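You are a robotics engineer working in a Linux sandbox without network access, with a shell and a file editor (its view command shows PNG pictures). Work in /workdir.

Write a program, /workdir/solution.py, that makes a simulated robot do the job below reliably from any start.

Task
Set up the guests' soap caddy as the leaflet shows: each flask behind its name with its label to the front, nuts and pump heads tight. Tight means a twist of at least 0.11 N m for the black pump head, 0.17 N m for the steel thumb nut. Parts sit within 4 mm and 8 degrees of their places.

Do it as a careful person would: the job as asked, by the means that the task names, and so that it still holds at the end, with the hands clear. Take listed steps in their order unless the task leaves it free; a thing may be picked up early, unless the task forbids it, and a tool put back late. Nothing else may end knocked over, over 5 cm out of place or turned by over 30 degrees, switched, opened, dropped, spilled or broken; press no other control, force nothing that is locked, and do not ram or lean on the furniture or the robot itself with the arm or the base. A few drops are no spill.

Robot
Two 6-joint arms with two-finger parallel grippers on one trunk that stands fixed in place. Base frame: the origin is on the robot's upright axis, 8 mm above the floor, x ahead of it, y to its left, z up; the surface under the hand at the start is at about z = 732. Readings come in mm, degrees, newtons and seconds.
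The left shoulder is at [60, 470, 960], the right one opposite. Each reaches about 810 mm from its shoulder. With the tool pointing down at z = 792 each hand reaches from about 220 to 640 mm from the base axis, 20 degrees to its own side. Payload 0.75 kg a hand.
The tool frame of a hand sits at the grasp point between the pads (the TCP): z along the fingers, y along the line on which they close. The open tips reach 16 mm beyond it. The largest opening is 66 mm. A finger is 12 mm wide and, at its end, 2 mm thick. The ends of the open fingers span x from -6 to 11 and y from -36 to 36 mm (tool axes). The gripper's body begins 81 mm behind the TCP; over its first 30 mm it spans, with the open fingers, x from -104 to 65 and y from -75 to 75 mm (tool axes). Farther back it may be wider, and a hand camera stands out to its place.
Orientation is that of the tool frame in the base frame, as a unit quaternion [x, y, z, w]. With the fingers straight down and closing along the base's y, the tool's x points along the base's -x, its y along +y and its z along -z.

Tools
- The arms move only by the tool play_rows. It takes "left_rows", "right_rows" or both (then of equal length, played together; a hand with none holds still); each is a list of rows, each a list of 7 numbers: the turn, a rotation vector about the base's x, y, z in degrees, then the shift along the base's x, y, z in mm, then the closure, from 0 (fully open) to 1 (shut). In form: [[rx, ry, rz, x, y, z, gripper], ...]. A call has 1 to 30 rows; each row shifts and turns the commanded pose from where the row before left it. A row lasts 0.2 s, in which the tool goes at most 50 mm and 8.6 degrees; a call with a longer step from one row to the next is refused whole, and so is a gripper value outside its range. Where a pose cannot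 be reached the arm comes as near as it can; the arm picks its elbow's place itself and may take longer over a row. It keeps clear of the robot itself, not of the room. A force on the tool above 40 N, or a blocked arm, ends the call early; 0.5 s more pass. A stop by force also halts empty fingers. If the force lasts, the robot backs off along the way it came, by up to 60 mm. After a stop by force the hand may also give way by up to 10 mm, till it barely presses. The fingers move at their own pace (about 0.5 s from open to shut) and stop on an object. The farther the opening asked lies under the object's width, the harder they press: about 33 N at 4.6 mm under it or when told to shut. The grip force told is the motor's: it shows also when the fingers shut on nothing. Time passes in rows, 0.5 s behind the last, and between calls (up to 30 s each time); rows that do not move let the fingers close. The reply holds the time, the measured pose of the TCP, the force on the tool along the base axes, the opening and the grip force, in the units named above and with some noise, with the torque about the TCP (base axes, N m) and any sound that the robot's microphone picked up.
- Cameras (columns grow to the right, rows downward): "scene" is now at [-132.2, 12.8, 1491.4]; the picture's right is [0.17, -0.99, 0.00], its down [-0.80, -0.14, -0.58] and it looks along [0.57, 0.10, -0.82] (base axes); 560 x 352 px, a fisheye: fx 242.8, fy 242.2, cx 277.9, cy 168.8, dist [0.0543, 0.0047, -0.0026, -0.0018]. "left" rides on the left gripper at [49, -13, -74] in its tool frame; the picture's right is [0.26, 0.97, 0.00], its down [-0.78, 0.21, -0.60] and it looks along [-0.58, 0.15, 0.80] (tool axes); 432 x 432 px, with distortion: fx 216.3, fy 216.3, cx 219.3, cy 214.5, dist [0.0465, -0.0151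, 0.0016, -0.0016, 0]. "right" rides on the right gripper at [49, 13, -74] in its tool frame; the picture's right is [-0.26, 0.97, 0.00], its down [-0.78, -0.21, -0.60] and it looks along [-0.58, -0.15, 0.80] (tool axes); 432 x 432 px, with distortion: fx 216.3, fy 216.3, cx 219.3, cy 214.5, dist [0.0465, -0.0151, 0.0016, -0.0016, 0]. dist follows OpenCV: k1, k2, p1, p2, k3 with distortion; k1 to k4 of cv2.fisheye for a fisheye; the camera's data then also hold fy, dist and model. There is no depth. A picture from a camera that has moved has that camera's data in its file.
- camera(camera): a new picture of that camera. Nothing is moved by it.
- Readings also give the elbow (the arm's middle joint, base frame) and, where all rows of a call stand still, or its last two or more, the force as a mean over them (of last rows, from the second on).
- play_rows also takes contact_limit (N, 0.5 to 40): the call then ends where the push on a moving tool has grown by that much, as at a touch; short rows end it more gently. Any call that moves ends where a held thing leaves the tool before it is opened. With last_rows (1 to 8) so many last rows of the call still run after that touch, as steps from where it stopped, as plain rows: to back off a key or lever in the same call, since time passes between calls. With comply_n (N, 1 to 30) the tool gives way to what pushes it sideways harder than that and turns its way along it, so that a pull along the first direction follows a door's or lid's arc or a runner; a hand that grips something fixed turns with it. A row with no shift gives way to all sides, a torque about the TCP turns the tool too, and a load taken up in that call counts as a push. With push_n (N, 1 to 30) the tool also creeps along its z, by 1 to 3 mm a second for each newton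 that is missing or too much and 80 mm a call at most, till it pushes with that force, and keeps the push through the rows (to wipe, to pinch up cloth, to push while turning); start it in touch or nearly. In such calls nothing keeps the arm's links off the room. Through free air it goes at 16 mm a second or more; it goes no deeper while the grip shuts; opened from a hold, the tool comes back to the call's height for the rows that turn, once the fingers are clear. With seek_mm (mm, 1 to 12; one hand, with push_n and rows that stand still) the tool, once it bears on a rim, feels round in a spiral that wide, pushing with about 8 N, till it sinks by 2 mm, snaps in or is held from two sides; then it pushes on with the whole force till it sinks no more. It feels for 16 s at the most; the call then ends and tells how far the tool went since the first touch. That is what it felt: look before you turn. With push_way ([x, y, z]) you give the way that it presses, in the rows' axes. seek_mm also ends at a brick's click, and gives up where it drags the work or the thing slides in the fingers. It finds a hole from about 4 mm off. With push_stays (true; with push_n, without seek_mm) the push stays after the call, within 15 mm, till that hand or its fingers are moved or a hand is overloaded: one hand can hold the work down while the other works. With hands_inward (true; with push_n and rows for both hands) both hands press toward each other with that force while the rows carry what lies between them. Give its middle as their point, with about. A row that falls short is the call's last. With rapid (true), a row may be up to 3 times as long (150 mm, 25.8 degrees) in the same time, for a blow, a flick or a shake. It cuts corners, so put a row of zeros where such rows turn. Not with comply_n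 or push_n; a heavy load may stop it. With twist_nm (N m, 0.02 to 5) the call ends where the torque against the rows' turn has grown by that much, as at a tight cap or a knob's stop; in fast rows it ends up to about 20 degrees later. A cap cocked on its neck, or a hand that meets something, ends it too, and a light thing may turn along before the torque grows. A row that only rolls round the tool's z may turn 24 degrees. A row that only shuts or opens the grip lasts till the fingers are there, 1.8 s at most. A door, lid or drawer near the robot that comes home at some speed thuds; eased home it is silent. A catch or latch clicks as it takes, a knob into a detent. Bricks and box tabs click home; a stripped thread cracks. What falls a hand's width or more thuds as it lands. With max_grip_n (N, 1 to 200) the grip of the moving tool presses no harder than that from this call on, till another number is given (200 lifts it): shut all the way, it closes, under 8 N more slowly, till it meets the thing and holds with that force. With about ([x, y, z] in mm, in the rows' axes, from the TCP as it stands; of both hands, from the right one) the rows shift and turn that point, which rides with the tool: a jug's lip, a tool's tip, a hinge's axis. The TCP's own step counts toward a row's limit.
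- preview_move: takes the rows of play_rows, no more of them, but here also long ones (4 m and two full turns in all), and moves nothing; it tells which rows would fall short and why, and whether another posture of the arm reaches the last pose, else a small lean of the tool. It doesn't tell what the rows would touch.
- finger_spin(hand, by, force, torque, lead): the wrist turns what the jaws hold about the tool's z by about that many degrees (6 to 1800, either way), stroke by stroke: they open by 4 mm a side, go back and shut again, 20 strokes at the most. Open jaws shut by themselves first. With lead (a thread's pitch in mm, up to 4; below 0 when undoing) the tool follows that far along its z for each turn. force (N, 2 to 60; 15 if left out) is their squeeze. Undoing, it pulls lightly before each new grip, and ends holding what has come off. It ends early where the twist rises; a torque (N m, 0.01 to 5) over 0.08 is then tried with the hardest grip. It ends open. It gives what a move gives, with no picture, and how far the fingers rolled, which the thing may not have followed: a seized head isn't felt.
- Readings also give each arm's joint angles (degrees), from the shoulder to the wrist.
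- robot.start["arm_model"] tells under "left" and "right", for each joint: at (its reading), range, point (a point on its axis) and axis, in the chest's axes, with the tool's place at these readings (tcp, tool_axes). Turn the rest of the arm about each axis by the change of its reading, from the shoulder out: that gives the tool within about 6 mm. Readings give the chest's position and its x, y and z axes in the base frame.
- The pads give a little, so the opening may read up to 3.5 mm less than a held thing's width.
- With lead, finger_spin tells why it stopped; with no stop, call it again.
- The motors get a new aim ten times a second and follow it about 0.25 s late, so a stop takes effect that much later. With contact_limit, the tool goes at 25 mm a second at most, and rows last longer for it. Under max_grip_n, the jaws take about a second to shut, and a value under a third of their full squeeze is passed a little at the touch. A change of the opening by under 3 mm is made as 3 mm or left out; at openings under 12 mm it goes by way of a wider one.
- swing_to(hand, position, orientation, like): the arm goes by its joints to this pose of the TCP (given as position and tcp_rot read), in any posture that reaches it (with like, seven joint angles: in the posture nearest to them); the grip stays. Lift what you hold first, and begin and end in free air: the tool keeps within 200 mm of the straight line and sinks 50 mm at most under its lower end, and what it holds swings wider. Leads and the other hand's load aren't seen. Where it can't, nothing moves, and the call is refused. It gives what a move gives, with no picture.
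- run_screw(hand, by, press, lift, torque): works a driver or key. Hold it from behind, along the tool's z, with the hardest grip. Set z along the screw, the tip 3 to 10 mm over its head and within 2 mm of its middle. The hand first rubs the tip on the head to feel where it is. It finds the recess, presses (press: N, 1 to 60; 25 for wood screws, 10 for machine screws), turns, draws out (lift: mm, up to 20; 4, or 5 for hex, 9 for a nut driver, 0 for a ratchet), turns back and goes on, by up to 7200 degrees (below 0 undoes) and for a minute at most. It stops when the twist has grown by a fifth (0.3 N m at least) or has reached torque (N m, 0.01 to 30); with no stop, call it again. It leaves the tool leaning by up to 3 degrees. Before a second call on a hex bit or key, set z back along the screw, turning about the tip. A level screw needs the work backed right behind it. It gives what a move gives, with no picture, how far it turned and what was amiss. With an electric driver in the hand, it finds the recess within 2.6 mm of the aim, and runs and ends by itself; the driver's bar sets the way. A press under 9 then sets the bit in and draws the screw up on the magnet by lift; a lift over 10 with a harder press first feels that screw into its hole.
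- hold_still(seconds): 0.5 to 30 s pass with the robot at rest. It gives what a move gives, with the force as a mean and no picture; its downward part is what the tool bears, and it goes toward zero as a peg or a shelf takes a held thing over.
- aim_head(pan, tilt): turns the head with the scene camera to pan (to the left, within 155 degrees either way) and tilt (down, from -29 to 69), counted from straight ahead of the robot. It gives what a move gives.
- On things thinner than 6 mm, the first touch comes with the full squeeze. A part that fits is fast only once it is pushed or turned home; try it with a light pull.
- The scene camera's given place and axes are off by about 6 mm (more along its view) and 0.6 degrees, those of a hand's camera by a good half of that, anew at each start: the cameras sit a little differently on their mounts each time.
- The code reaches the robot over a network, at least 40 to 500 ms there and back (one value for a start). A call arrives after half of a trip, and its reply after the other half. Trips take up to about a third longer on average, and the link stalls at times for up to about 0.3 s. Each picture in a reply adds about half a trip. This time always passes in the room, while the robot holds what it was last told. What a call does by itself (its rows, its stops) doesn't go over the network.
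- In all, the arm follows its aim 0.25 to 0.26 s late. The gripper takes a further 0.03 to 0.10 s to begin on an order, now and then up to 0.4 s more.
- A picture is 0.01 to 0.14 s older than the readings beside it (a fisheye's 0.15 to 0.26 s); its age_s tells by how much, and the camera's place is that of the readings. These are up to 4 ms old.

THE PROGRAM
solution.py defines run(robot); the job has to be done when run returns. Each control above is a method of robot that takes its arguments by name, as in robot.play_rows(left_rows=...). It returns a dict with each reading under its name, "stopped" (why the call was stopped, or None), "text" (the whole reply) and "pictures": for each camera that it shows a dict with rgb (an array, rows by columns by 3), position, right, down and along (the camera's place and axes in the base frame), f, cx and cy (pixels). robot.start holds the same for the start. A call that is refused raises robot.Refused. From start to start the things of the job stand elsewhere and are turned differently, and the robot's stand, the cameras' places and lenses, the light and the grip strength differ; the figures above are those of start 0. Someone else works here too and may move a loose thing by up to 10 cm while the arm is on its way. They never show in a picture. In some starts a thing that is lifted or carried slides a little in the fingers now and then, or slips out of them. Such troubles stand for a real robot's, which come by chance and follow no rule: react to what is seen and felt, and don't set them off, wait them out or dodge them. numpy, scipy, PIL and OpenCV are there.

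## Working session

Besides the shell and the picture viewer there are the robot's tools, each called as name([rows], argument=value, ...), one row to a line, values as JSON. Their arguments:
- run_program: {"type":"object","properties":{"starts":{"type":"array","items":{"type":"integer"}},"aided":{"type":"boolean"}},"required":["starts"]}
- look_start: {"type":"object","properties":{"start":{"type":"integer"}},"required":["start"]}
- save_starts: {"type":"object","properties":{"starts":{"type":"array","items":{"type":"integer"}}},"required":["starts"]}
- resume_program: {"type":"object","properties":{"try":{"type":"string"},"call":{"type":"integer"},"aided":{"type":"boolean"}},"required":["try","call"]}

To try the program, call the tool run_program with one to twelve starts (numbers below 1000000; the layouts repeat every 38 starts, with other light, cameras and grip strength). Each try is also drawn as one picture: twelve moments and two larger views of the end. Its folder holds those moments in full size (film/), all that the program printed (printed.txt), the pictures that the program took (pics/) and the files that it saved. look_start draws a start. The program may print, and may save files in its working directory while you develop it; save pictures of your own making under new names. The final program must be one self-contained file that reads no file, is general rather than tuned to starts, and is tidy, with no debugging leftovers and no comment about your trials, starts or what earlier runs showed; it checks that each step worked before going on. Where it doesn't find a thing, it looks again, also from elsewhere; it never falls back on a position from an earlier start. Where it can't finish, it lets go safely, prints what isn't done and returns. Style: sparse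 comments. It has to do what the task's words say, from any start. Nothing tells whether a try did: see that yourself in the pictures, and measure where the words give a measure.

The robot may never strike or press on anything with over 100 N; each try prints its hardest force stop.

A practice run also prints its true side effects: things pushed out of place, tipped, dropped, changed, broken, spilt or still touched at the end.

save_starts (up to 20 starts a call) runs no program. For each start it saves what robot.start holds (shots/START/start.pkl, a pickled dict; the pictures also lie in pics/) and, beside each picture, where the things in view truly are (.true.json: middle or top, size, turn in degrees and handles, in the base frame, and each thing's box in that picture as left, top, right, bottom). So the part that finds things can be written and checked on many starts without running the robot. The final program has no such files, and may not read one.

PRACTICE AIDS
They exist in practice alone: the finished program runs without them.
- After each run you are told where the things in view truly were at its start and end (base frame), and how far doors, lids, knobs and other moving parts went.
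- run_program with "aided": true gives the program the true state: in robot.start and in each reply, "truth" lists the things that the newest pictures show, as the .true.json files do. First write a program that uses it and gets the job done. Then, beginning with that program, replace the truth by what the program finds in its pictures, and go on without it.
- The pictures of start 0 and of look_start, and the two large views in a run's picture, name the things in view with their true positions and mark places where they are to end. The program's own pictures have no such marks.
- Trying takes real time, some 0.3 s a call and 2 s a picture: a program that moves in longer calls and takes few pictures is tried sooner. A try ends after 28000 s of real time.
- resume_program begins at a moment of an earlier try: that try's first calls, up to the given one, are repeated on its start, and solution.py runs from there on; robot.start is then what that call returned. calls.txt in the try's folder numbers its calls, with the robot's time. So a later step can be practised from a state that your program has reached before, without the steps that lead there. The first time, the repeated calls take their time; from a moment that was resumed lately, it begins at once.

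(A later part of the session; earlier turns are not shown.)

```bash
cd /workdir; cat src/25_parts.py src/30_pictures.py
```

```text
# ---------------------------------------------------------------- the parts
# In each part's own frame x runs along its length, -y is its front and z is up.

COLOURS = ("teal", "pink", "orange")
FLASKS = tuple(colour + " flask" for colour in COLOURS)
NUTS = ("first nut", "second nut")
PUMPS = ("first pump", "second pump", "third pump")
SLOTS, POSTS, ROW = (-62, 0, 62), (-112, 112), 25.25
BASE, FLOOR, RIM_TOP, POCKET_TOP, POST_TOP, STUD_TOP = 8, 10, 15.5, 44.3, 131, 146
FLASK_TOP, PLATE_TOP, NUT_TOP, REST_TOP, STAND_TOP = 142, 6, 16, 14, 114

# start: height at which it takes; angle: from there to its seat; snug, firm: twists in N m.
Thread = namedtuple("Thread", "start pitch angle snug firm")
THREADS = {"nut": Thread(143, 1, 2160, 0.12, 0.22), "pump": Thread(134, 3, 720, 0.15, 0.2)}


def caddy_solids():
    def walls(outer, inner, height):
        return Solid(box(*outer, (1, height)), holes=[Solid(box(*inner, (1, height)))], top="black top")

    solids = [Solid(box(126, 55, (0, BASE))), walls((89.5, (-54, -8)), (86.5, (-51, -11.3)), RIM_TOP)]
    for x, colour in zip(SLOTS, COLOURS):
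        solids.append(walls(*[((x - k, x + k), (ROW - k, ROW + k)) for k in (26.6, 24.6)], POCKET_TOP))
        solids.append(Solid(box((x - 23.5, x + 23.5), (ROW - 26.8, ROW - 26.6), (36, 43.3)), colour, drawn=False))
    for x in POSTS:
        solids.append(Solid(lathe([(6.1, 1), (6.1, POST_TOP - 0.7)], x, ROW), "post", top="silver"))
        solids.append(Solid(lathe([(2.6, POST_TOP - 3), (2.6, STUD_TOP)], x, ROW, 12), "post", top="silver"))
    return solids


def flask_solids(colour):
    body = np.r_[rounded(16, 16, [(4.5, 0), (6.5, 3), (6.5, 111), (5.2, 115)]), rounded(8, 8, [(5, 121.5)])]
    return [Solid(body, colour),
            Solid(lathe([(11.9, 119), (11.9, FLASK_TOP - 0.3)]), colour),
            Solid(lathe([(9, FLASK_TOP - 3), (9, FLASK_TOP - 0.1)])),
            Solid(box(17.6, (-22.7, -20), (44, 100)), "label")]


def pump_solids():
    ring = lathe([(2.8, 0)], sides=8)[:, [0, 2, 1]]
    knee = ring + [0, -23.3, 42.3]
    return [Solid(lathe([(15.9, 0), (15.9, 14.2), (5, 24)])),
            Solid(lathe([(3.6, 22), (3.6, 39)], sides=10)),
            Solid(lathe([(10.4, 37.3), (10.4, 46.2), (8.9, 47.7)])),
            Solid(np.r_[ring + [0, -5, 42.8], knee]),
            Solid(np.r_[knee, apply(turn(45, 0, 0), 0.85 * ring) + [0, -28.2, 38.6]]),
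            Solid(lathe([(2.1, -98), (2.1, 0)], sides=8), "grey")]


def finger_solids():
    """The finger on the tool's +y side when the jaws are shut."""
    knuckle = box((-22.2, 20.3), (6, 24.8), (-39.8,))
    bulge = [(16.8 + 10.3 * np.cos(a), y, -49 + 10.3 * np.sin(a))
             for a in np.linspace(-np.pi / 2, np.pi / 4, 6) for y in (7.8, 26.2)]
    return [Solid(np.r_[box((-1, 8.6), (0.4, 0.6), (16.3,)), knuckle]),
            Solid(np.r_[knuckle, box((-27.8,), (7.8, 26.3), (-56.6,)), bulge], drawn=False),
            Solid(box((-17.9, 18.8), (7.8, 26.3), (-71.7, -56.6)), drawn=False)]


SHAPES = {
    "caddy": caddy_solids(),
    "dish": [Solid(rounded(80, 13, [(5, 0), (5, 13.5)]), "table", top="steel")],
    "plate": [Solid(box(124, 21.1, (0, PLATE_TOP)), "table", top="silver", holes=[
        Solid(lathe([(r, 0), (r, PLATE_TOP)], x)) for r, places in ((13.5, SLOTS), (3.7, POSTS)) for x in places])],
    "rest": [Solid(box((x - 5, x + 5), 26, (0, REST_TOP - 0.5)), "table") for x in (-90, 90)],
    "stand": [Solid(box(95, 40, (0, 5)), "grey"), Solid(box(89, 15.3, (106, STAND_TOP)), "grey"),
              Solid(box((-89, -84), 15, (1, 108)), "grey"), Solid(box((84, 89), 15, (1, 108)), "grey")],
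    **{flask: flask_solids(colour) for flask, colour in zip(FLASKS, COLOURS)},
    **dict.fromkeys(NUTS, [Solid(lathe([(11.5, 6), (11.5, NUT_TOP - 1), (10.85, NUT_TOP)]), "knurl", top="silver"),
                           Solid(lathe([(7.3, 0), (7.3, 6.5)]), "knurl")]),
    **dict.fromkeys(PUMPS, pump_solids()),
}
FINGERS = {side: [Solid(s.points * [1, side, 1], drawn=s.drawn) for s in finger_solids()] for side in (-1, 1)}
HAND = [Solid(box(22, 75, (-108, -79))), Solid(box((-38, 24), 27, (-230, -81))), Solid(box((-106, -35), 23, (-135, -100))),
        Solid(np.r_[box((20, 65), 28, (-111, -81)), box((42, 56), 22, (-72,))])]
LINK = [Solid(box(35, 35, (-30, 330)))]
PLATFORM = [Solid(box((-200, 172), 560, (780, 835)))]
CAMERA_MOUNT = {"left": shift(48.3, -12.55, -74.45) @ turn(-31.2, -23.98, 72.4),
                "right": shift(49.5, 13.3, -73.35) @ turn(-25.72, -33.3, 100.8)}
FULL_OPENING = 66


def finger_bodies(tool, opening):
    return [(solids, tool @ shift(0, side * opening / 2, 0)) for side, solids in FINGERS.items()]
# ---------------------------------------------------------------- pictures and their edges

def sample(image, pixels):
    flat = np.asarray(pixels, np.float32).reshape(-1, 2)
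    padded = np.resize(flat, (len(flat) // 1024 + 1, 1024, 2))
    values = cv2.remap(image, padded, None, cv2.INTER_LINEAR, borderMode=cv2.BORDER_CONSTANT)
    return values.reshape((-1,) + image.shape[2:])[:len(flat)].reshape(np.shape(pixels)[:-1] + image.shape[2:])


class Picture:
    def __init__(self, camera, data, white=None):
        self.camera, self.rgb = camera, np.asarray(data["rgb"])[..., :3].astype(np.float32)
        self.given_pose = shift(data["position"])
        axes = np.array([data["right"], data["down"], data["along"]]).T
        self.given_pose[:3, :3] = Rotation.from_matrix(axes).as_matrix()
        self.pose = self.given_pose
        self.focal, self.centre = vec(data["f"], data.get("fy", data["f"])), vec(data["cx"], data["cy"])
        self.fisheye, self.lens = data.get("model") == "fisheye", np.array(data.get("dist", np.zeros(5)), float)
        self.white = self.table_colour() if white is None else white
        red, green, blue = np.moveaxis(self.rgb / self.white.astype(np.float32), 2, 0)
        light = (red + green + blue) / 3
        hues = cv2.GaussianBlur(np.dstack([blue - red, green - (red + blue) / 2, light + 0.3]), (0, 0), 0.9)
        self.tone = np.dstack([cv2.GaussianBlur(light, (0, 0), 0.6), hues[..., :2] / hues[..., 2:]])
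        self.slopes = [cv2.Scharr(self.tone, cv2.CV_32F, *order) / 32 for order in ((1, 0), (0, 1))]
        self.grain = 0.004 + 2 * float(np.median(np.abs(self.slopes[0][..., 0])))
        self.free = np.zeros(self.rgb.shape[:2], np.float32)
        self.free[3:-3, 3:-3] = 1

    def table_colour(self):
        """The table is the bluest of the large, light and even areas."""
        small = cv2.resize(self.rgb, None, fx=0.25, fy=0.25, interpolation=cv2.INTER_AREA)
        light = small.mean(2)
        even = cv2.morphologyEx(light, cv2.MORPH_GRADIENT, np.ones((3, 3))) < 0.15 * light
        colours = small[even & (light > 45) & (small[..., 0] > 0.5 * small[..., 1]) & (small.max(2) < 252)]
        if len(colours) < 20:
            return vec(130, 145, 155)
        blueness = colours[:, 2] / colours[:, 0]
        return np.median(colours[blueness >= 0.92 * np.percentile(blueness, 95)], axis=0)

    def to_pixels(self, local):
        if self.fisheye:
            off = norm(local[..., :2], axis=-1) + 1e-9
            angle = np.arctan2(off, local[..., 2])
            bent = local[..., :2] * (angle * np.polyval(np.r_[self.lens[::-1], 1], angle ** 2) / off)[..., None]
        else:
            flat = np.clip(local[..., :2] / np.maximum(local[..., 2:], 1.0), -1.35, 1.35)
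            x, y = flat[..., 0], flat[..., 1]
            k1, k2, p1, p2, k3 = self.lens
            r2 = x * x + y * y
            gain = 1 + r2 * (k1 + r2 * (k2 + r2 * k3)) + 2 * (p1 * y + p2 * x)
            bent = np.stack([x * gain + p2 * r2, y * gain + p1 * r2], axis=-1)
        return bent * self.focal + self.centre

    def project(self, points):
        return self.to_pixels(apply(inverse(self.pose), points))

    def rays(self, pixels):
        flat = ((np.asarray(pixels, float) - self.centre) / self.focal).reshape(-1, 1, 2)
        undo = cv2.fisheye.undistortPoints if self.fisheye else cv2.undistortPoints
        flat = undo(flat, np.eye(3), self.lens).reshape(-1, 2)
        return unit(np.c_[flat, np.ones(len(flat))]) @ self.pose[:3, :3].T

    def shows(self, points):
        ahead = unit(points - self.pose[:3, 3]) @ self.pose[:3, 2] > 0.4
        return ahead & (sample(self.free, self.project(points)) > 0.99)

    def cover(self, bodies, rim):
        hidden = np.zeros(self.free.shape, np.uint8)
        for solids, pose in bodies:
            for solid in solids:
                local = apply(inverse(self.pose) @ pose, solid.points)
                pixels = local[:, :2] / np.maximum(local[:, 2:], 1) * self.focal * 1.015 + self.centre
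                cv2.fillConvexPoly(hidden, cv2.convexHull(pixels.round().astype(np.int32)), 1)
        self.free *= 1 - cv2.dilate(hidden, np.ones((2 * rim + 1,) * 2))


class Outline:
    """Points on the edges that the first of the bodies should show in a picture."""

    def __init__(self, picture, bodies, count=1):
        eye, pixel = picture.pose[:3, 3], 1 / picture.focal[0]
        ends = np.concatenate([apply(pose, solid.edges(apply(inverse(pose), eye)))
                               for solids, pose in bodies[:count] for solid in solids if solid.drawn])
        lengths = norm(unit(ends[:, 0] - eye) - unit(ends[:, 1] - eye), axis=1) / pixel
        self.spacing = np.clip(lengths.sum() / 700, 1.5, 5)
        marks = np.arange(self.spacing / 2, lengths.sum() - 1e-6, self.spacing)
        edge = np.searchsorted(np.cumsum(lengths), marks)
        ways = ends[edge, 0] - ends[edge, 1]
        points = ends[edge, 1] + ways * ((np.cumsum(lengths)[edge] - marks) / lengths[edge])[:, None]
        keep = picture.shows(points)
        points, ways = points[keep], ways[keep]
        rays = unit(points - eye)
        across = unit(np.cross(rays, ways))
        probes = np.concatenate([unit(rays + k * pixel * across) for k in (0, -1, 1)])
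        depth, finish, _ = (k.reshape(3, -1) for k in cast(bodies, eye, probes))
        keep = (depth[0] > norm(points - eye, axis=1) - 1.5) & (finish[1] != finish[2])
        before, after = TONES[finish[1, keep]], TONES[finish[2, keep]]
        brighter = (after[:, 0] > before[:, 1]) * 1.0 - (before[:, 0] > after[:, 1])
        self.contrast = np.c_[brighter, 1.5 * unit(after[:, 2:] - before[:, 2:])].astype(np.float32)
        self.shiny = np.isin(finish[1:, keep], [FINISHES.index("silver"), FINISHES.index("post")]).any(0)
        self.picture, self.points = picture, points[keep]
        self.pixels = picture.project(self.points)
        self.motion = np.stack([picture.project(self.points + 0.01 * k) - self.pixels for k in np.eye(3)], axis=2) * 100
        along = unit(np.einsum("nij,nj->ni", self.motion, ways[keep]))
        self.normals = np.c_[-along[:, 1], along[:, 0]].astype(np.float32)
        pull = np.einsum("ni,nij->nj", self.normals, self.motion)
        self.by_twist = np.c_[np.cross(self.points, pull), pull]

    def response(self, offsets, chosen=slice(None)):
        """How well the picture shows each point's edge at its pixel + offsets[..., point, :]."""
        dx, dy = (sample(slope, self.pixels[chosen] + offsets) for slope in self.picture.slopes)
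        nx, ny, contrast = self.normals[chosen, :1], self.normals[chosen, 1:], self.contrast[chosen]
        across, along = dx * nx + dy * ny, dy * nx - dx * ny
        strength, askew = (np.einsum("...nc,nc->...n", k, contrast) for k in (across, along))
        strength = np.maximum(strength, 0)
        either_way = np.clip(np.abs(across[..., 0]) - np.abs(along[..., 0]), 0, 1.5 * strength + self.shiny[chosen])
        return strength + either_way * (contrast[:, 0] == 0), np.abs(askew)

    def candidates(self, reach):
        """Offsets along the normals of up to four edges near each point, and their credibility."""
        steps = np.arange(-reach - 0.5, reach + 0.6, 0.5)
        strength, askew = (k.T for k in self.response(steps[:, None, None] * self.normals))
        left, middle, right = strength[:, :-2], strength[:, 1:-1], strength[:, 2:]
        clear = np.maximum(middle - askew[:, 1:-1] - self.picture.grain, 0) * ((middle >= left) & (middle > right))
        offsets = steps[1:-1] + np.clip(0.25 * (right - left) / np.maximum(2 * middle - left - right, 1e-9), -0.3, 0.3)
        credit = clear / (clear + self.picture.grain + 0.15 * clear.max(1, keepdims=True))
        best = np.argsort(-credit, axis=1)[:, :4]
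        return np.take_along_axis(offsets, best, 1), np.take_along_axis(credit, best, 1)

    def search(self, spread):
        """The best match among the twists spread @ z, where z is standard normal."""
        chosen, rng = slice(None, None, len(self.points) // 130 + 1), np.random.default_rng(0)
        levers = np.cross(np.eye(3), self.points[chosen, None]).transpose(0, 2, 1)
        moves = np.concatenate([self.motion[chosen] @ levers, self.motion[chosen]], axis=2) @ spread
        _, sizes, ways = np.linalg.svd(moves.reshape(-1, 6) / np.sqrt(len(moves)), full_matrices=False)
        if sizes[0] < 1.3:
            return np.zeros(6)
        ways, sizes = ways[sizes > 0.6], sizes[sizes > 0.6]
        cell = 1.5 if sizes[0] > 8 else 1.0
        half = int(min(3 * sizes[0] + 3, 60) / cell)
        grid = np.stack(np.mgrid[-half:half + 1, -half:half + 1], axis=-1) * cell
        strength, askew = self.response(grid[:, :, None], chosen)
        clear = np.maximum(strength - 1.5 * askew - self.picture.grain, 0)
        table = (clear / (clear + 0.03)).astype(np.float32)
        moves = (moves @ ways.T / cell).astype(np.float32)
        tries = np.r_[np.zeros((1, len(sizes))), rng.normal(size=(int(min(60 * sizes[0] ** 2, 6000)), len(sizes))) * 1.2]
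        for slack, kept in ((3, 60), (1, 30), (0, 15), (0, 1)):
            slack = min(slack, int(sizes[0] / 3))
            loose = cv2.dilate(table, np.ones((2 * slack + 1,) * 2)).reshape(table.shape)
            i, j = (np.clip(np.rint(tries @ moves[:, k].T).astype(int) + half, 0, 2 * half) for k in (0, 1))
            score = loose[i, j, np.arange(len(moves))].mean(1) - 0.004 * np.sum(tries ** 2, axis=1)
            best = tries[np.argsort(-score)[:kept]]
            jitter = np.minimum((slack + 0.7) * cell / sizes, 1) / np.sqrt(len(sizes)) * 1.3
            tries = np.r_[best, np.repeat(best, 30, axis=0) + rng.normal(size=(30 * len(best), len(sizes))) * jitter]
        return best[0] @ ways


class Match:
    """Fits the first bodies to a picture's edges by a move of the frame, whose covariance is doubt."""

    def __init__(self, picture, bodies, frame, doubt, count=1):
        self.score, self.length, self.pose, self.surprise = 0.0, 0.0, frame, 0.0
        root, axes = np.linalg.cholesky(doubt + 1e-6 * np.eye(6)), twists(frame[:3, 3], frame[:3, :3])
        outline = Outline(picture, bodies, count)
        if len(outline.points) < 8:
            return
        z = outline.search(axes @ root)
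        for reach, widths in ((4, (1.8, 1.5, 1.2, 1.0)), (2, (0.9, 0.8, 0.7, 0.7))):
            moved = frame @ nudged(np.eye(4), root @ z) @ inverse(frame)
            outline = Outline(picture, [(s, moved @ pose) for s, pose in bodies[:count]] + bodies[count:], count)
            if len(outline.points) < 8:
                return
            offsets, credit = outline.candidates(reach)
            slopes = outline.by_twist @ twists((moved @ frame)[:3, 3], frame[:3, :3])
            offsets = offsets + (slopes @ root @ z)[:, None]
            for width in widths:
                shares = credit * np.exp(-0.5 * ((offsets - (slopes @ root @ z)[:, None]) / width) ** 2)
                total = shares.sum(1)
                self.agreement = total / (total + 0.15)
                # Neighbouring points err alike, so a whole outline counts as a few dozen measurements.
                weights = self.agreement / (0.6 * width) ** 2 * min(outline.spacing / 8, 30 / len(total))
                self.information = slopes.T @ (slopes * weights[:, None])
                self.evidence = slopes.T @ (weights * (shares * offsets).sum(1) / (total + 1e-9))
                z = np.linalg.solve(np.eye(6) + root.T @ self.information @ root, root.T @ self.evidence)
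        self.outline, self.pose, self.surprise = outline, frame @ nudged(np.eye(4), root @ z), norm(z)
        self.score, self.length = self.agreement.mean(), len(outline.points) * outline.spacing
```

```bash
cd /workdir; cat src/40_world.py src/45_room.py src/47_plans.py
```

```text
# ---------------------------------------------------------------- where everything is

FREE = 1e3
ARM_DOUBT = vec(1, 0.8, 0.8, 3, 1.3, 1.5, 0.5, 0.5, 0.5, 4, 4, 4)
HAND_DOUBT = vec(0.25, 0.25, 0.2, 0.8, 0.8, 0.8)


class World:
    """A Kalman filter over a tree of frames. Each frame has six errors: turns and shifts in its own axes."""

    def __init__(self):
        names = ["table", "scene camera", *SHAPES]
        names += [hand + piece for hand in HANDS for piece in (" joints", " shoulder", "", " camera")]
        self.slot = {name: slice(6 * k, 6 * k + 6) for k, name in enumerate(names)}
        self.covariance = np.zeros((6 * len(names),) * 2)
        self.local, self.parent = {}, {}
        self.offsets = {hand: np.zeros(6) for hand in HANDS}
        self.reading, self.bent = {}, {}
        self.place("table", shift(0, 0, 735), (0.03, 0.03, 0.01, 0.01, 0.01, 12))
        for hand in HANDS:
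            self.place(hand + " shoulder", shift(SHOULDER[hand]), ARM_DOUBT[6:])
            self.place(hand + " joints", np.eye(4), ARM_DOUBT[:6], hand + " shoulder")
            self.place(hand, np.eye(4), HAND_DOUBT, hand + " joints")
            self.place(hand + " camera", CAMERA_MOUNT[hand], (0.4, 0.4, 0.4, 2.5, 2.5, 4.5), hand)

    def place(self, name, local, doubt, parent=None):
        slot = self.slot[name]
        self.local[name], self.parent[name] = local, parent
        self.covariance[slot], self.covariance[:, slot] = 0, 0
        self.covariance[slot, slot] = np.diag(np.square(doubt))

    def forget(self, name):
        for child in self.children(name):
            self.attach(child, "table")
        self.local.pop(name, None)
        self.parent.pop(name, None)

    def things(self):
        return [name for name in SHAPES if name in self.local]

    def children(self, name):
        return [thing for thing in self.things() if self.parent[thing] == name]

    def pose(self, name, seen_from=None):
        pose = self.pose(self.parent[name]) @ self.local[name] if name else np.eye(4)
        return inverse(self.pose(seen_from)) @ pose if seen_from else pose

    def gain(self, name):
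        """The frame's twist for each error."""
        if name is None:
            return np.zeros((6, len(self.covariance)))
        gain, pose = self.gain(self.parent[name]), self.pose(name)
        gain[:, self.slot[name]] = self.bent[name] if name in self.bent else twists(pose[:3, 3], pose[:3, :3])
        return gain

    def relative_gain(self, name, other, frame):
        return np.linalg.solve(twists(frame[:3, 3], frame[:3, :3]), self.gain(name) - self.gain(other))

    def doubt(self, name, other, frame):
        gain = self.relative_gain(name, other, frame)
        return gain @ self.covariance @ gain.T

    def attach(self, name, parent):
        change = np.eye(len(self.covariance))
        change[self.slot[name]] = self.relative_gain(name, parent, self.pose(name))
        self.covariance = change @ self.covariance @ change.T
        self.local[name], self.parent[name] = self.pose(name, parent), parent

    def loosen(self, name, doubt, frame=None):
        """Allows for an unseen move of the thing, measured in the given frame."""
        own = self.pose(name)
        frame = own if frame is None else frame
        spread = np.linalg.solve(twists(own[:3, 3], own[:3, :3]), twists(frame[:3, 3], frame[:3, :3])) * doubt
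        self.covariance[self.slot[name], self.slot[name]] += spread @ spread.T

    def correct(self, gain, information, evidence):
        """Takes in a measurement of gain @ errors, in information form."""
        cross = self.covariance @ gain.T
        weight = cross @ np.linalg.inv(np.eye(len(gain)) + information @ gain @ cross)
        self.covariance -= weight @ information @ cross.T
        self.covariance = (self.covariance + self.covariance.T) / 2
        errors = weight @ evidence
        for name in self.local:
            step = errors[self.slot[name]]
            self.local[name] = self.local[name] @ shift(step[3:]) @ turn(step[:3])
        for hand in HANDS:
            self.offsets[hand] += errors[self.slot[hand + " joints"]]
            self.read(hand, self.reading[hand])

    def pin(self, name, other, local, doubt):
        """Takes in that the thing has this pose in the other's frame, with these doubts along the pose's axes."""
        step = step_between(inverse(local) @ self.pose(name, other), np.eye(4))
        frame = self.pose(other) @ local @ shift(-step[3:])
        information = np.diag(1 / np.square(doubt))
        self.correct(self.relative_gain(name, other, frame), information, information @ step)

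    def read(self, hand, reading):
        """Takes in a new reading; the part of the hand's error that no offset explains changes with the way gone."""
        way = step_between(self.reading.get(hand, reading), reading)
        kept, slot = np.exp(-norm(way[:3]) / 90 - norm(way[3:]) / 300), self.slot[hand]
        self.covariance[slot] *= kept
        self.covariance[:, slot] *= kept
        self.covariance[slot, slot] += np.diag(HAND_DOUBT ** 2) * (1 - kept ** 2)
        self.local[hand] = nudged(np.eye(4), kept * step_between(np.eye(4), self.local[hand]))
        joints = joints_for(hand, reading)
        frames = arm_frames(hand, joints + self.offsets[hand])
        self.local[hand + " joints"] = shift(-SHOULDER[hand]) @ frames[-1] @ inverse(arm_frames(hand, joints)[-1]) @ reading
        self.reading[hand], self.bent[hand + " joints"] = reading, joint_twists(frames)

    def joints_at(self, hand, tool):
        """What the joints read when the tool truly has this pose."""
        plain = shift(SHOULDER[hand]) @ inverse(self.local[hand + " shoulder"]) @ tool @ inverse(self.local[hand])
        return joints_for(hand, plain) - self.offsets[hand]

    def tool_at(self, hand, joints):
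        plain = arm_frames(hand, joints + self.offsets[hand])[-1]
        return self.local[hand + " shoulder"] @ shift(-SHOULDER[hand]) @ plain @ self.local[hand]

    def strain(self, hand, tool):
        """A cost that grows near the joints' limits."""
        joints = self.joints_at(hand, tool)
        margin = np.minimum(joints - JOINT_LOW, JOINT_HIGH - joints)
        return BLOCKED if margin.min() < 0 else np.sum(np.maximum(1 - margin / vec(5, 6, 16, 10, 10, 6), 0) ** 2)
# ---------------------------------------------------------------- room to move

def surface_points(solids, spacing=5):
    rng, points = np.random.default_rng(0), []
    for solid in solids:
        hull = ConvexHull(solid.points)
        found = [np.linspace(a, b, int(norm(a - b) / 2) + 2) for a, b in solid.ends]
        for corners in solid.points[hull.simplices]:
            area = norm(np.cross(corners[1] - corners[0], corners[2] - corners[0])) / 2
            found.append(rng.dirichlet((1, 1, 1), int(area / spacing ** 2)) @ corners)
        found = np.concatenate(found)
        for hole in solid.holes:
            found = found[(found @ hole.planes[:, :3].T + hole.planes[:, 3]).max(1) > 0.01]
        points.append(found[np.unique(np.round(found / spacing), axis=0, return_index=True)[1]])
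    return np.concatenate(points)


class Bulk:
    """Convex pieces in the tool's frame, each with the distance that it should keep from things."""

    def __init__(self, opening, load=None):
        pieces = [(solid.points, 15) for solid in HAND]
        for side in (-1, 1):
            tip, joint = box((-2, 9), (0, 2), (16,)), box((-6.5, 11.5), (1.5, 6.5), (3,))
            knuckle = box((-22, 21), (6, 25), (-40,))
            for points, want in ((np.r_[tip, joint], 2), (np.r_[joint, knuckle], 6),
                                 (np.r_[knuckle, box(27.5, (7, 26.5), (-79, -50))], 10)):
                pieces.append(((points + [0, opening / 2, 0]) * [1, side, 1], want))
        if load is not None:
            pieces.append((load, 12))
        planes = [np.unique(ConvexHull(points).equations.round(4), axis=0) for points, _ in pieces]
        self.planes = np.array([np.resize(k, (max(map(len, planes)), 4)) for k in planes], np.float32)
        self.corners = np.array([np.resize(points, (12, 3)) for points, _ in pieces])
        self.want = vec(*[want for _, want in pieces])


def hand_points(tool, opening):
    fingers = [(FINGER_POINTS + [0, opening / 2, 0]) * [1, side, 1] for side in (-1, 1)]
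    return apply(tool, np.concatenate([HAND_POINTS, *fingers]))


def arm_points(hand, tool, opening):
    frames = arm_frames(hand, joints_for(hand, tool))
    return np.r_[hand_points(tool, opening), apply(frames[2], FOREARM_POINTS)]


POINTS = {name: surface_points(solids) for name, solids in SHAPES.items()}
CORNERS = {name: box(*zip(points.min(0), points.max(0))) for name, points in POINTS.items()}
HAND_POINTS, FINGER_POINTS = surface_points(HAND, 12), surface_points(FINGERS[1])
FOREARM_POINTS = surface_points([Solid(box(60, 60, (-40, FOREARM)))], 20)
PLATFORM_POINTS = surface_points([Solid(box((140, 172), 560, (780, 835)))], 8)


class Room:
    """What a hand has to keep clear of."""

    def __init__(self, world, without=(), more=()):
        clouds = [apply(world.pose(name), POINTS[name]) for name in world.things() if name not in without]
        points = np.concatenate([PLATFORM_POINTS, *clouds, *more])
        self.points = points[np.argsort(points[:, 2])].astype(np.float32)
        self.heights, self.floor = self.points[:, 2].copy(), world.pose("table")[2, 3]

    def gaps(self, bulk, tool):
        corners = apply(tool, bulk.corners)
        gaps = corners[..., 2].min(1) - self.floor
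        near = self.points[np.searchsorted(self.heights, np.float32(self.floor + gaps.min() - 40)):]
        low, high = corners.min((0, 1)) - 40, corners.max((0, 1)) + 40
        near = near[(near[:, 1] > low[1]) & (near[:, 1] < high[1]) & (near[:, 0] > low[0]) & (near[:, 0] < high[0])]
        planes = (bulk.planes @ inverse(tool)).astype(np.float32)
        return np.minimum(gaps, (planes[..., :3] @ near.T + planes[..., 3:]).max(1).min(1, initial=40))

    def crowding(self, bulk, tool, extra=0):
        gaps = self.gaps(bulk, tool)
        return BLOCKED if gaps.min() < 0 else np.sum(np.maximum(1 - gaps / (bulk.want + extra), 0) ** 2) * 3


def within_reach(hand, tool):
    """The tool pose, drawn toward the shoulder if it is too far."""
    wrist = tool[:3, 3] - tool[:3, 2] * HAND_LENGTH - SHOULDER[hand]
    excess = norm(wrist[:2]) - np.sqrt(max(584 ** 2 - wrist[2] ** 2, 1))
    return shift(*(-max(excess, 0) * unit(wrist[:2])), 0) @ tool


def route(world, room, bulk, hand, goal):
    """Joint angles along a clear way to a tool pose, by a lazily checked road map; None if there is none."""
    rng, scale, start = np.random.default_rng(0), vec(9, 9, 6, 3.5, 3.5, 1.6), world.pose(hand)
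    nodes = [world.joints_at(hand, start), world.joints_at(hand, goal)]
    vias = [raised(end, height) for end in (start, goal) for height in (30, 70, 120, 180, 250)]
    vias += [end @ shift(0, 0, -back) for end in (start, goal) for back in (40, 100)]
    for share in np.clip(rng.uniform(-0.3, 1.3, 50), 0, 1):
        between = world.tool_at(hand, nodes[0] + share * (nodes[1] - nodes[0]))
        vias.append(shift(rng.uniform((-130, -80, 0), (50, 80, 240))) @ between)
    vias = [within_reach(hand, via) for via in vias]
    nodes = np.array(nodes + [world.joints_at(hand, via) for via in vias if world.strain(hand, via) < BLOCKED])
    lengths = norm((nodes[:, None] - nodes) * scale, axis=2)
    tight = np.array([0, 0] + [room.crowding(bulk, world.tool_at(hand, q), 18) for q in nodes[2:]])
    costs, checked = lengths + 40 + 30 * (tight[:, None] + tight), {}

    def between(i, j, stride):
        return np.linspace(nodes[i], nodes[j], int(lengths[i, j] / stride) + 2)[1:]

    for _ in range(600):
        before, path = dijkstra(costs, indices=0, return_predecessors=True)[1], [1]
        while path[0] != 0:
            path.insert(0, before[path[0]])
        edges = list(zip(path, path[1:]))
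        fresh = [edge for edge in edges if frozenset(edge) not in checked]
        if not fresh:
            clear = all(checked[frozenset(edge)] < BLOCKED for edge in edges)
            return np.concatenate([between(*edge, 45) for edge in edges]) if clear else None
        (i, j), total = fresh[0], 0
        for q in rng.permutation(between(i, j, 22)[:-1]):
            total += room.crowding(bulk, world.tool_at(hand, q), 18)
            if total >= BLOCKED:
                break
        checked[frozenset((i, j))] = total
        costs[i, j] = costs[j, i] = costs[i, j] + 60 * total
    return None
# ---------------------------------------------------------------- choosing grips

# width: between the pads; opening: of the jaws around it; tips: height of the fingertips on the part;
# entry: how high it stays if it catches on its seat's edge; lift: how far it comes straight down to its seat.
Handling = namedtuple("Handling", "width opening tips entry lift", defaults=(0, 0))
HANDLING = {"dish": Handling(1.5, 17.5, 6, 5.5, 22), "flask": Handling(23, 43, 124, 34.5, 52),
            "plate": Handling(42, 53, -3, 21, 36), "nut": Handling(23, 37, 2.5, 3, 22),
            "pump": Handling(31.5, 44, 2.5, 8, 118), "pump's top": Handling(21, 34, 37.5)}
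Grip = namedtuple("Grip", "hand handling lean tool")
Move = namedtuple("Move", "cost grip holder local final", defaults=(BLOCKED, None, None, None, False))
LEANS = (0, 10, 20, 30, 38, 45, 52, -10, -20, -30, -38)
FLAT_LEANS = (60, 70, 80, 90, 105, 120, 135, -50, -65, -80, -95)
PAD = vec(3.5, 0, 8)
APPROACH = 56
NOZZLE = np.linspace((0, -12, 43), (0, -28, 40), 6)
bulk_for = functools.cache(Bulk)


def kind(name):
    return name.split()[-1]


def lift_from(holder, name):
    return 28 if holder in ("table", "rest") else HANDLING[kind(name)].lift


def backed(tool, distance):
    return tool @ shift(0, 0, -distance)


def hold_at(point, bearing, lean):
    """A tool pose that points toward the bearing as it leans, with its lowest fingertip corner level with the point."""
    rise = max((16 - PAD[2]) * np.cos(lean * RAD) + 5.5 * abs(np.sin(lean * RAD)), 5.5)
    return shift(point + rise * UP) @ spin(bearing) @ turn(0, -lean, 0) @ DOWNWARD @ shift(-PAD)


def holds(part):
    """Tool poses in the part's frame, with their leans, extra costs and the piece that is gripped."""
    tips = HANDLING[part].tips
    if part == "dish":
        for x, y, bearing, lean in itertools.product((-35, 0, 35), (-17.3, 17.3), (0, 180), LEANS):
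            yield hold_at(vec(x, y, tips), bearing, lean), lean, abs(x) / 15, part
    elif part == "plate":
        for x, aslant, bearing, lean in itertools.product((-20, 0, 20), (-20, -14, -8, 0, 8, 14, 20), (0, 180), LEANS):
            slanted = shift(x, 0, 3) @ turn(aslant, 0, 0) @ shift(0, 0, -3 - 0.27 * abs(aslant))
            yield slanted @ hold_at(tips * UP, bearing, lean), lean, abs(x) / 5 + abs(aslant) / 6, part
            if not aslant:
                yield hold_at(vec(x, 0, 0.8), bearing, lean), lean, abs(x) / 5 + 8, part
    else:
        pieces = [piece for piece in HANDLING if part in piece]
        for piece, bearing, lean in itertools.product(pieces, range(0, 360, 15), LEANS + FLAT_LEANS):
            yield hold_at(HANDLING[piece].tips * UP, bearing, lean), lean, (lean < 0) / 2 + (piece != part), piece


def nozzle_gap(tool, opening):
    """Between a pump's nozzle and the fingers of a tool that is given in the pump's frame."""
    fingers = bulk_for(opening).planes[len(HAND):]
    return (fingers[..., :3] @ apply(inverse(tool), NOZZLE).T + fingers[..., 3:]).max(1).min() - 3


@functools.cache
def ways_to_hold(name):
    """Grips with their costs."""
    found = []
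    for tool, lean, cost, piece in holds(kind(name)):
        handling = HANDLING[piece]
        planes, own = bulk_for(handling.opening).planes, apply(inverse(tool), POINTS[name][::3])
        if name in FLASKS + PUMPS and (planes[..., :3] @ own.T + planes[..., 3:]).max(1).min() < 1:
            continue
        if name in PUMPS and (nozzle_gap(tool, handling.width) < 1.5
                              or min(nozzle_gap(backed(tool, k), handling.opening) for k in (0, 15, 30, 45)) < 3.5):
            continue
        found += [(cost + (lean / 40) ** 2 + 1.5 * (lean in FLAT_LEANS), Grip(hand, handling, lean, tool)) for hand in HANDS]
    return found


def ranked(options):
    return sorted((option for option in options if option[0] < BLOCKED), key=lambda option: option[0])


def some(options, count):
    """The best of the ranked options and a sample of the rest."""
    return options[:count] + options[count::len(options) // count + 1]


def cheaper(*moves):
    return min(moves, key=lambda move: move.cost)


class Planner:
    """Finds a grip that takes a part from where it is to its seat, or else to a place in between."""

    def __init__(self, world, name, held=None):
        self.world, self.name, self.room = world, name, Room(world, [name])
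        here = Move(0, None, world.parent[name], world.local[name])
        self.first = [(0, held)] if held else ranked((cost + self.cost(grip, here), grip) for cost, grip in ways_to_hold(name))

    def cost(self, grip, place):
        pose = self.world.pose(place.holder) @ place.local
        tool, total, lift = pose @ grip.tool, place.cost, lift_from(place.holder, self.name)
        back = APPROACH * (not place.final or kind(self.name) in THREADS)
        for at in (tool, raised(tool, lift), backed(tool, back)):
            if total < BLOCKED:
                total += 2 * self.world.strain(grip.hand, at)
        for at in (tool, raised(tool, 25), backed(tool, back / 2)):
            if total < BLOCKED:
                total += self.room.crowding(bulk_for(grip.handling.opening), at)
        if place.final and kind(self.name) in THREADS:
            total += min(self.world.strain(grip.hand, pose @ spin(-45) @ grip.tool), 0.5 if self.name in PUMPS else 3)
        return total

    def direct(self, places, grips=None, bound=BLOCKED):
        move = Move(bound)
        for cost, grip in self.first if grips is None else grips:
            for place in places:
                if cost + place.cost < move.cost:
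                    move = cheaper(move, place._replace(cost=cost + self.cost(grip, place), grip=grip))
        return move

    def best(self, seats):
        move = self.direct(seats)
        if move.cost < 3 or not self.first:
            return move
        last = ranked((self.direct(seats, [option]).cost, option[1]) for option in ways_to_hold(self.name) if option[0] < 5)
        for stop in self.stops() if last else ():
            there = self.direct([stop], some(self.first, 7), move.cost - last[0][0] - 0.3)
            onward = self.direct([stop._replace(cost=0)], some(last, 7), move.cost - there.cost) if there.grip else there
            if onward.grip:
                move = there._replace(cost=there.cost + onward.cost)
        return move

    def stops(self):
        """Where the part can be left for a while."""
        world, name = self.world, self.name
        if name == "plate" and "rest" in world.local:
            return [Move(4, None, "rest", shift(0, y, REST_TOP) @ spin(yaw)) for y in (0, -14, 14) for yaw in (0, 180)]
        if name not in PUMPS:
            return self.free_spots(np.eye(4))
        holes = [("stand", shift(x, 0, STAND_TOP)) for x in SLOTS] + [(flask, shift(0, 0, THREADS["pump"].start)) for flask in FLASKS]
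        others = [world.pose(thing)[:3, 3] for thing in world.things() if thing != name]
        return [Move(2 + (holder != "stand") / 2, None, holder, hole @ spin(yaw)) for holder, hole in holes if holder in world.local
                and norm(others - (world.pose(holder) @ hole)[:3, 3], axis=1).min() > 20 for yaw in range(0, 360, 20)]

    def free_spots(self, attitude):
        """Places on the bare table, which cost more close to other things."""
        tree, outline, found = cKDTree(self.room.points[::3, :2]), POINTS[self.name][::7], []
        yaws = range(0, 360, 360 if self.name in NUTS else 45)
        for x, y, yaw in itertools.product(range(260, 520, 35), range(-350, 351, 35), yaws):
            spot = shift(x, y, 0) @ spin(yaw) @ attitude
            gap = tree.query(apply(spot, outline)[:, :2], distance_upper_bound=60)[0].min()
            if gap > 18:
                found.append(Move(2.5 + max(50 - gap, 0) / 15 + abs(y) / 400, None, "table", spot))
        return ranked(found)


def best_stroke(world, name, options):
    """Of the grips with costs, the one that turns the part best clockwise, and how far it can."""
    room, pose, known = Room(world, [name]), world.pose(name), {}

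    def possible(grip, angle):
        tool = spin(-angle) @ grip.tool
        key = (*grip[:3], round(heading(tool[:3, 1]) / 7.5) % 48)
        if key not in known:
            tools = [backed(pose @ tool, k) for k in (0, APPROACH / 2, APPROACH)]
            known[key] = (all(world.strain(grip.hand, at) < 0.9 for at in tools[::2])
                          and all(room.crowding(bulk_for(grip.handling.opening), at) < 1.5 for at in tools))
        return known[key]

    strokes = []
    for cost, grip in options:
        angle = next((k for k in np.arange(0, 250, 7.5) if not possible(grip, k)), 250) - 7.5
        strokes.append((angle / (1.5 + cost), grip, angle))
    return max(strokes, key=lambda stroke: stroke[0])[1:]
```

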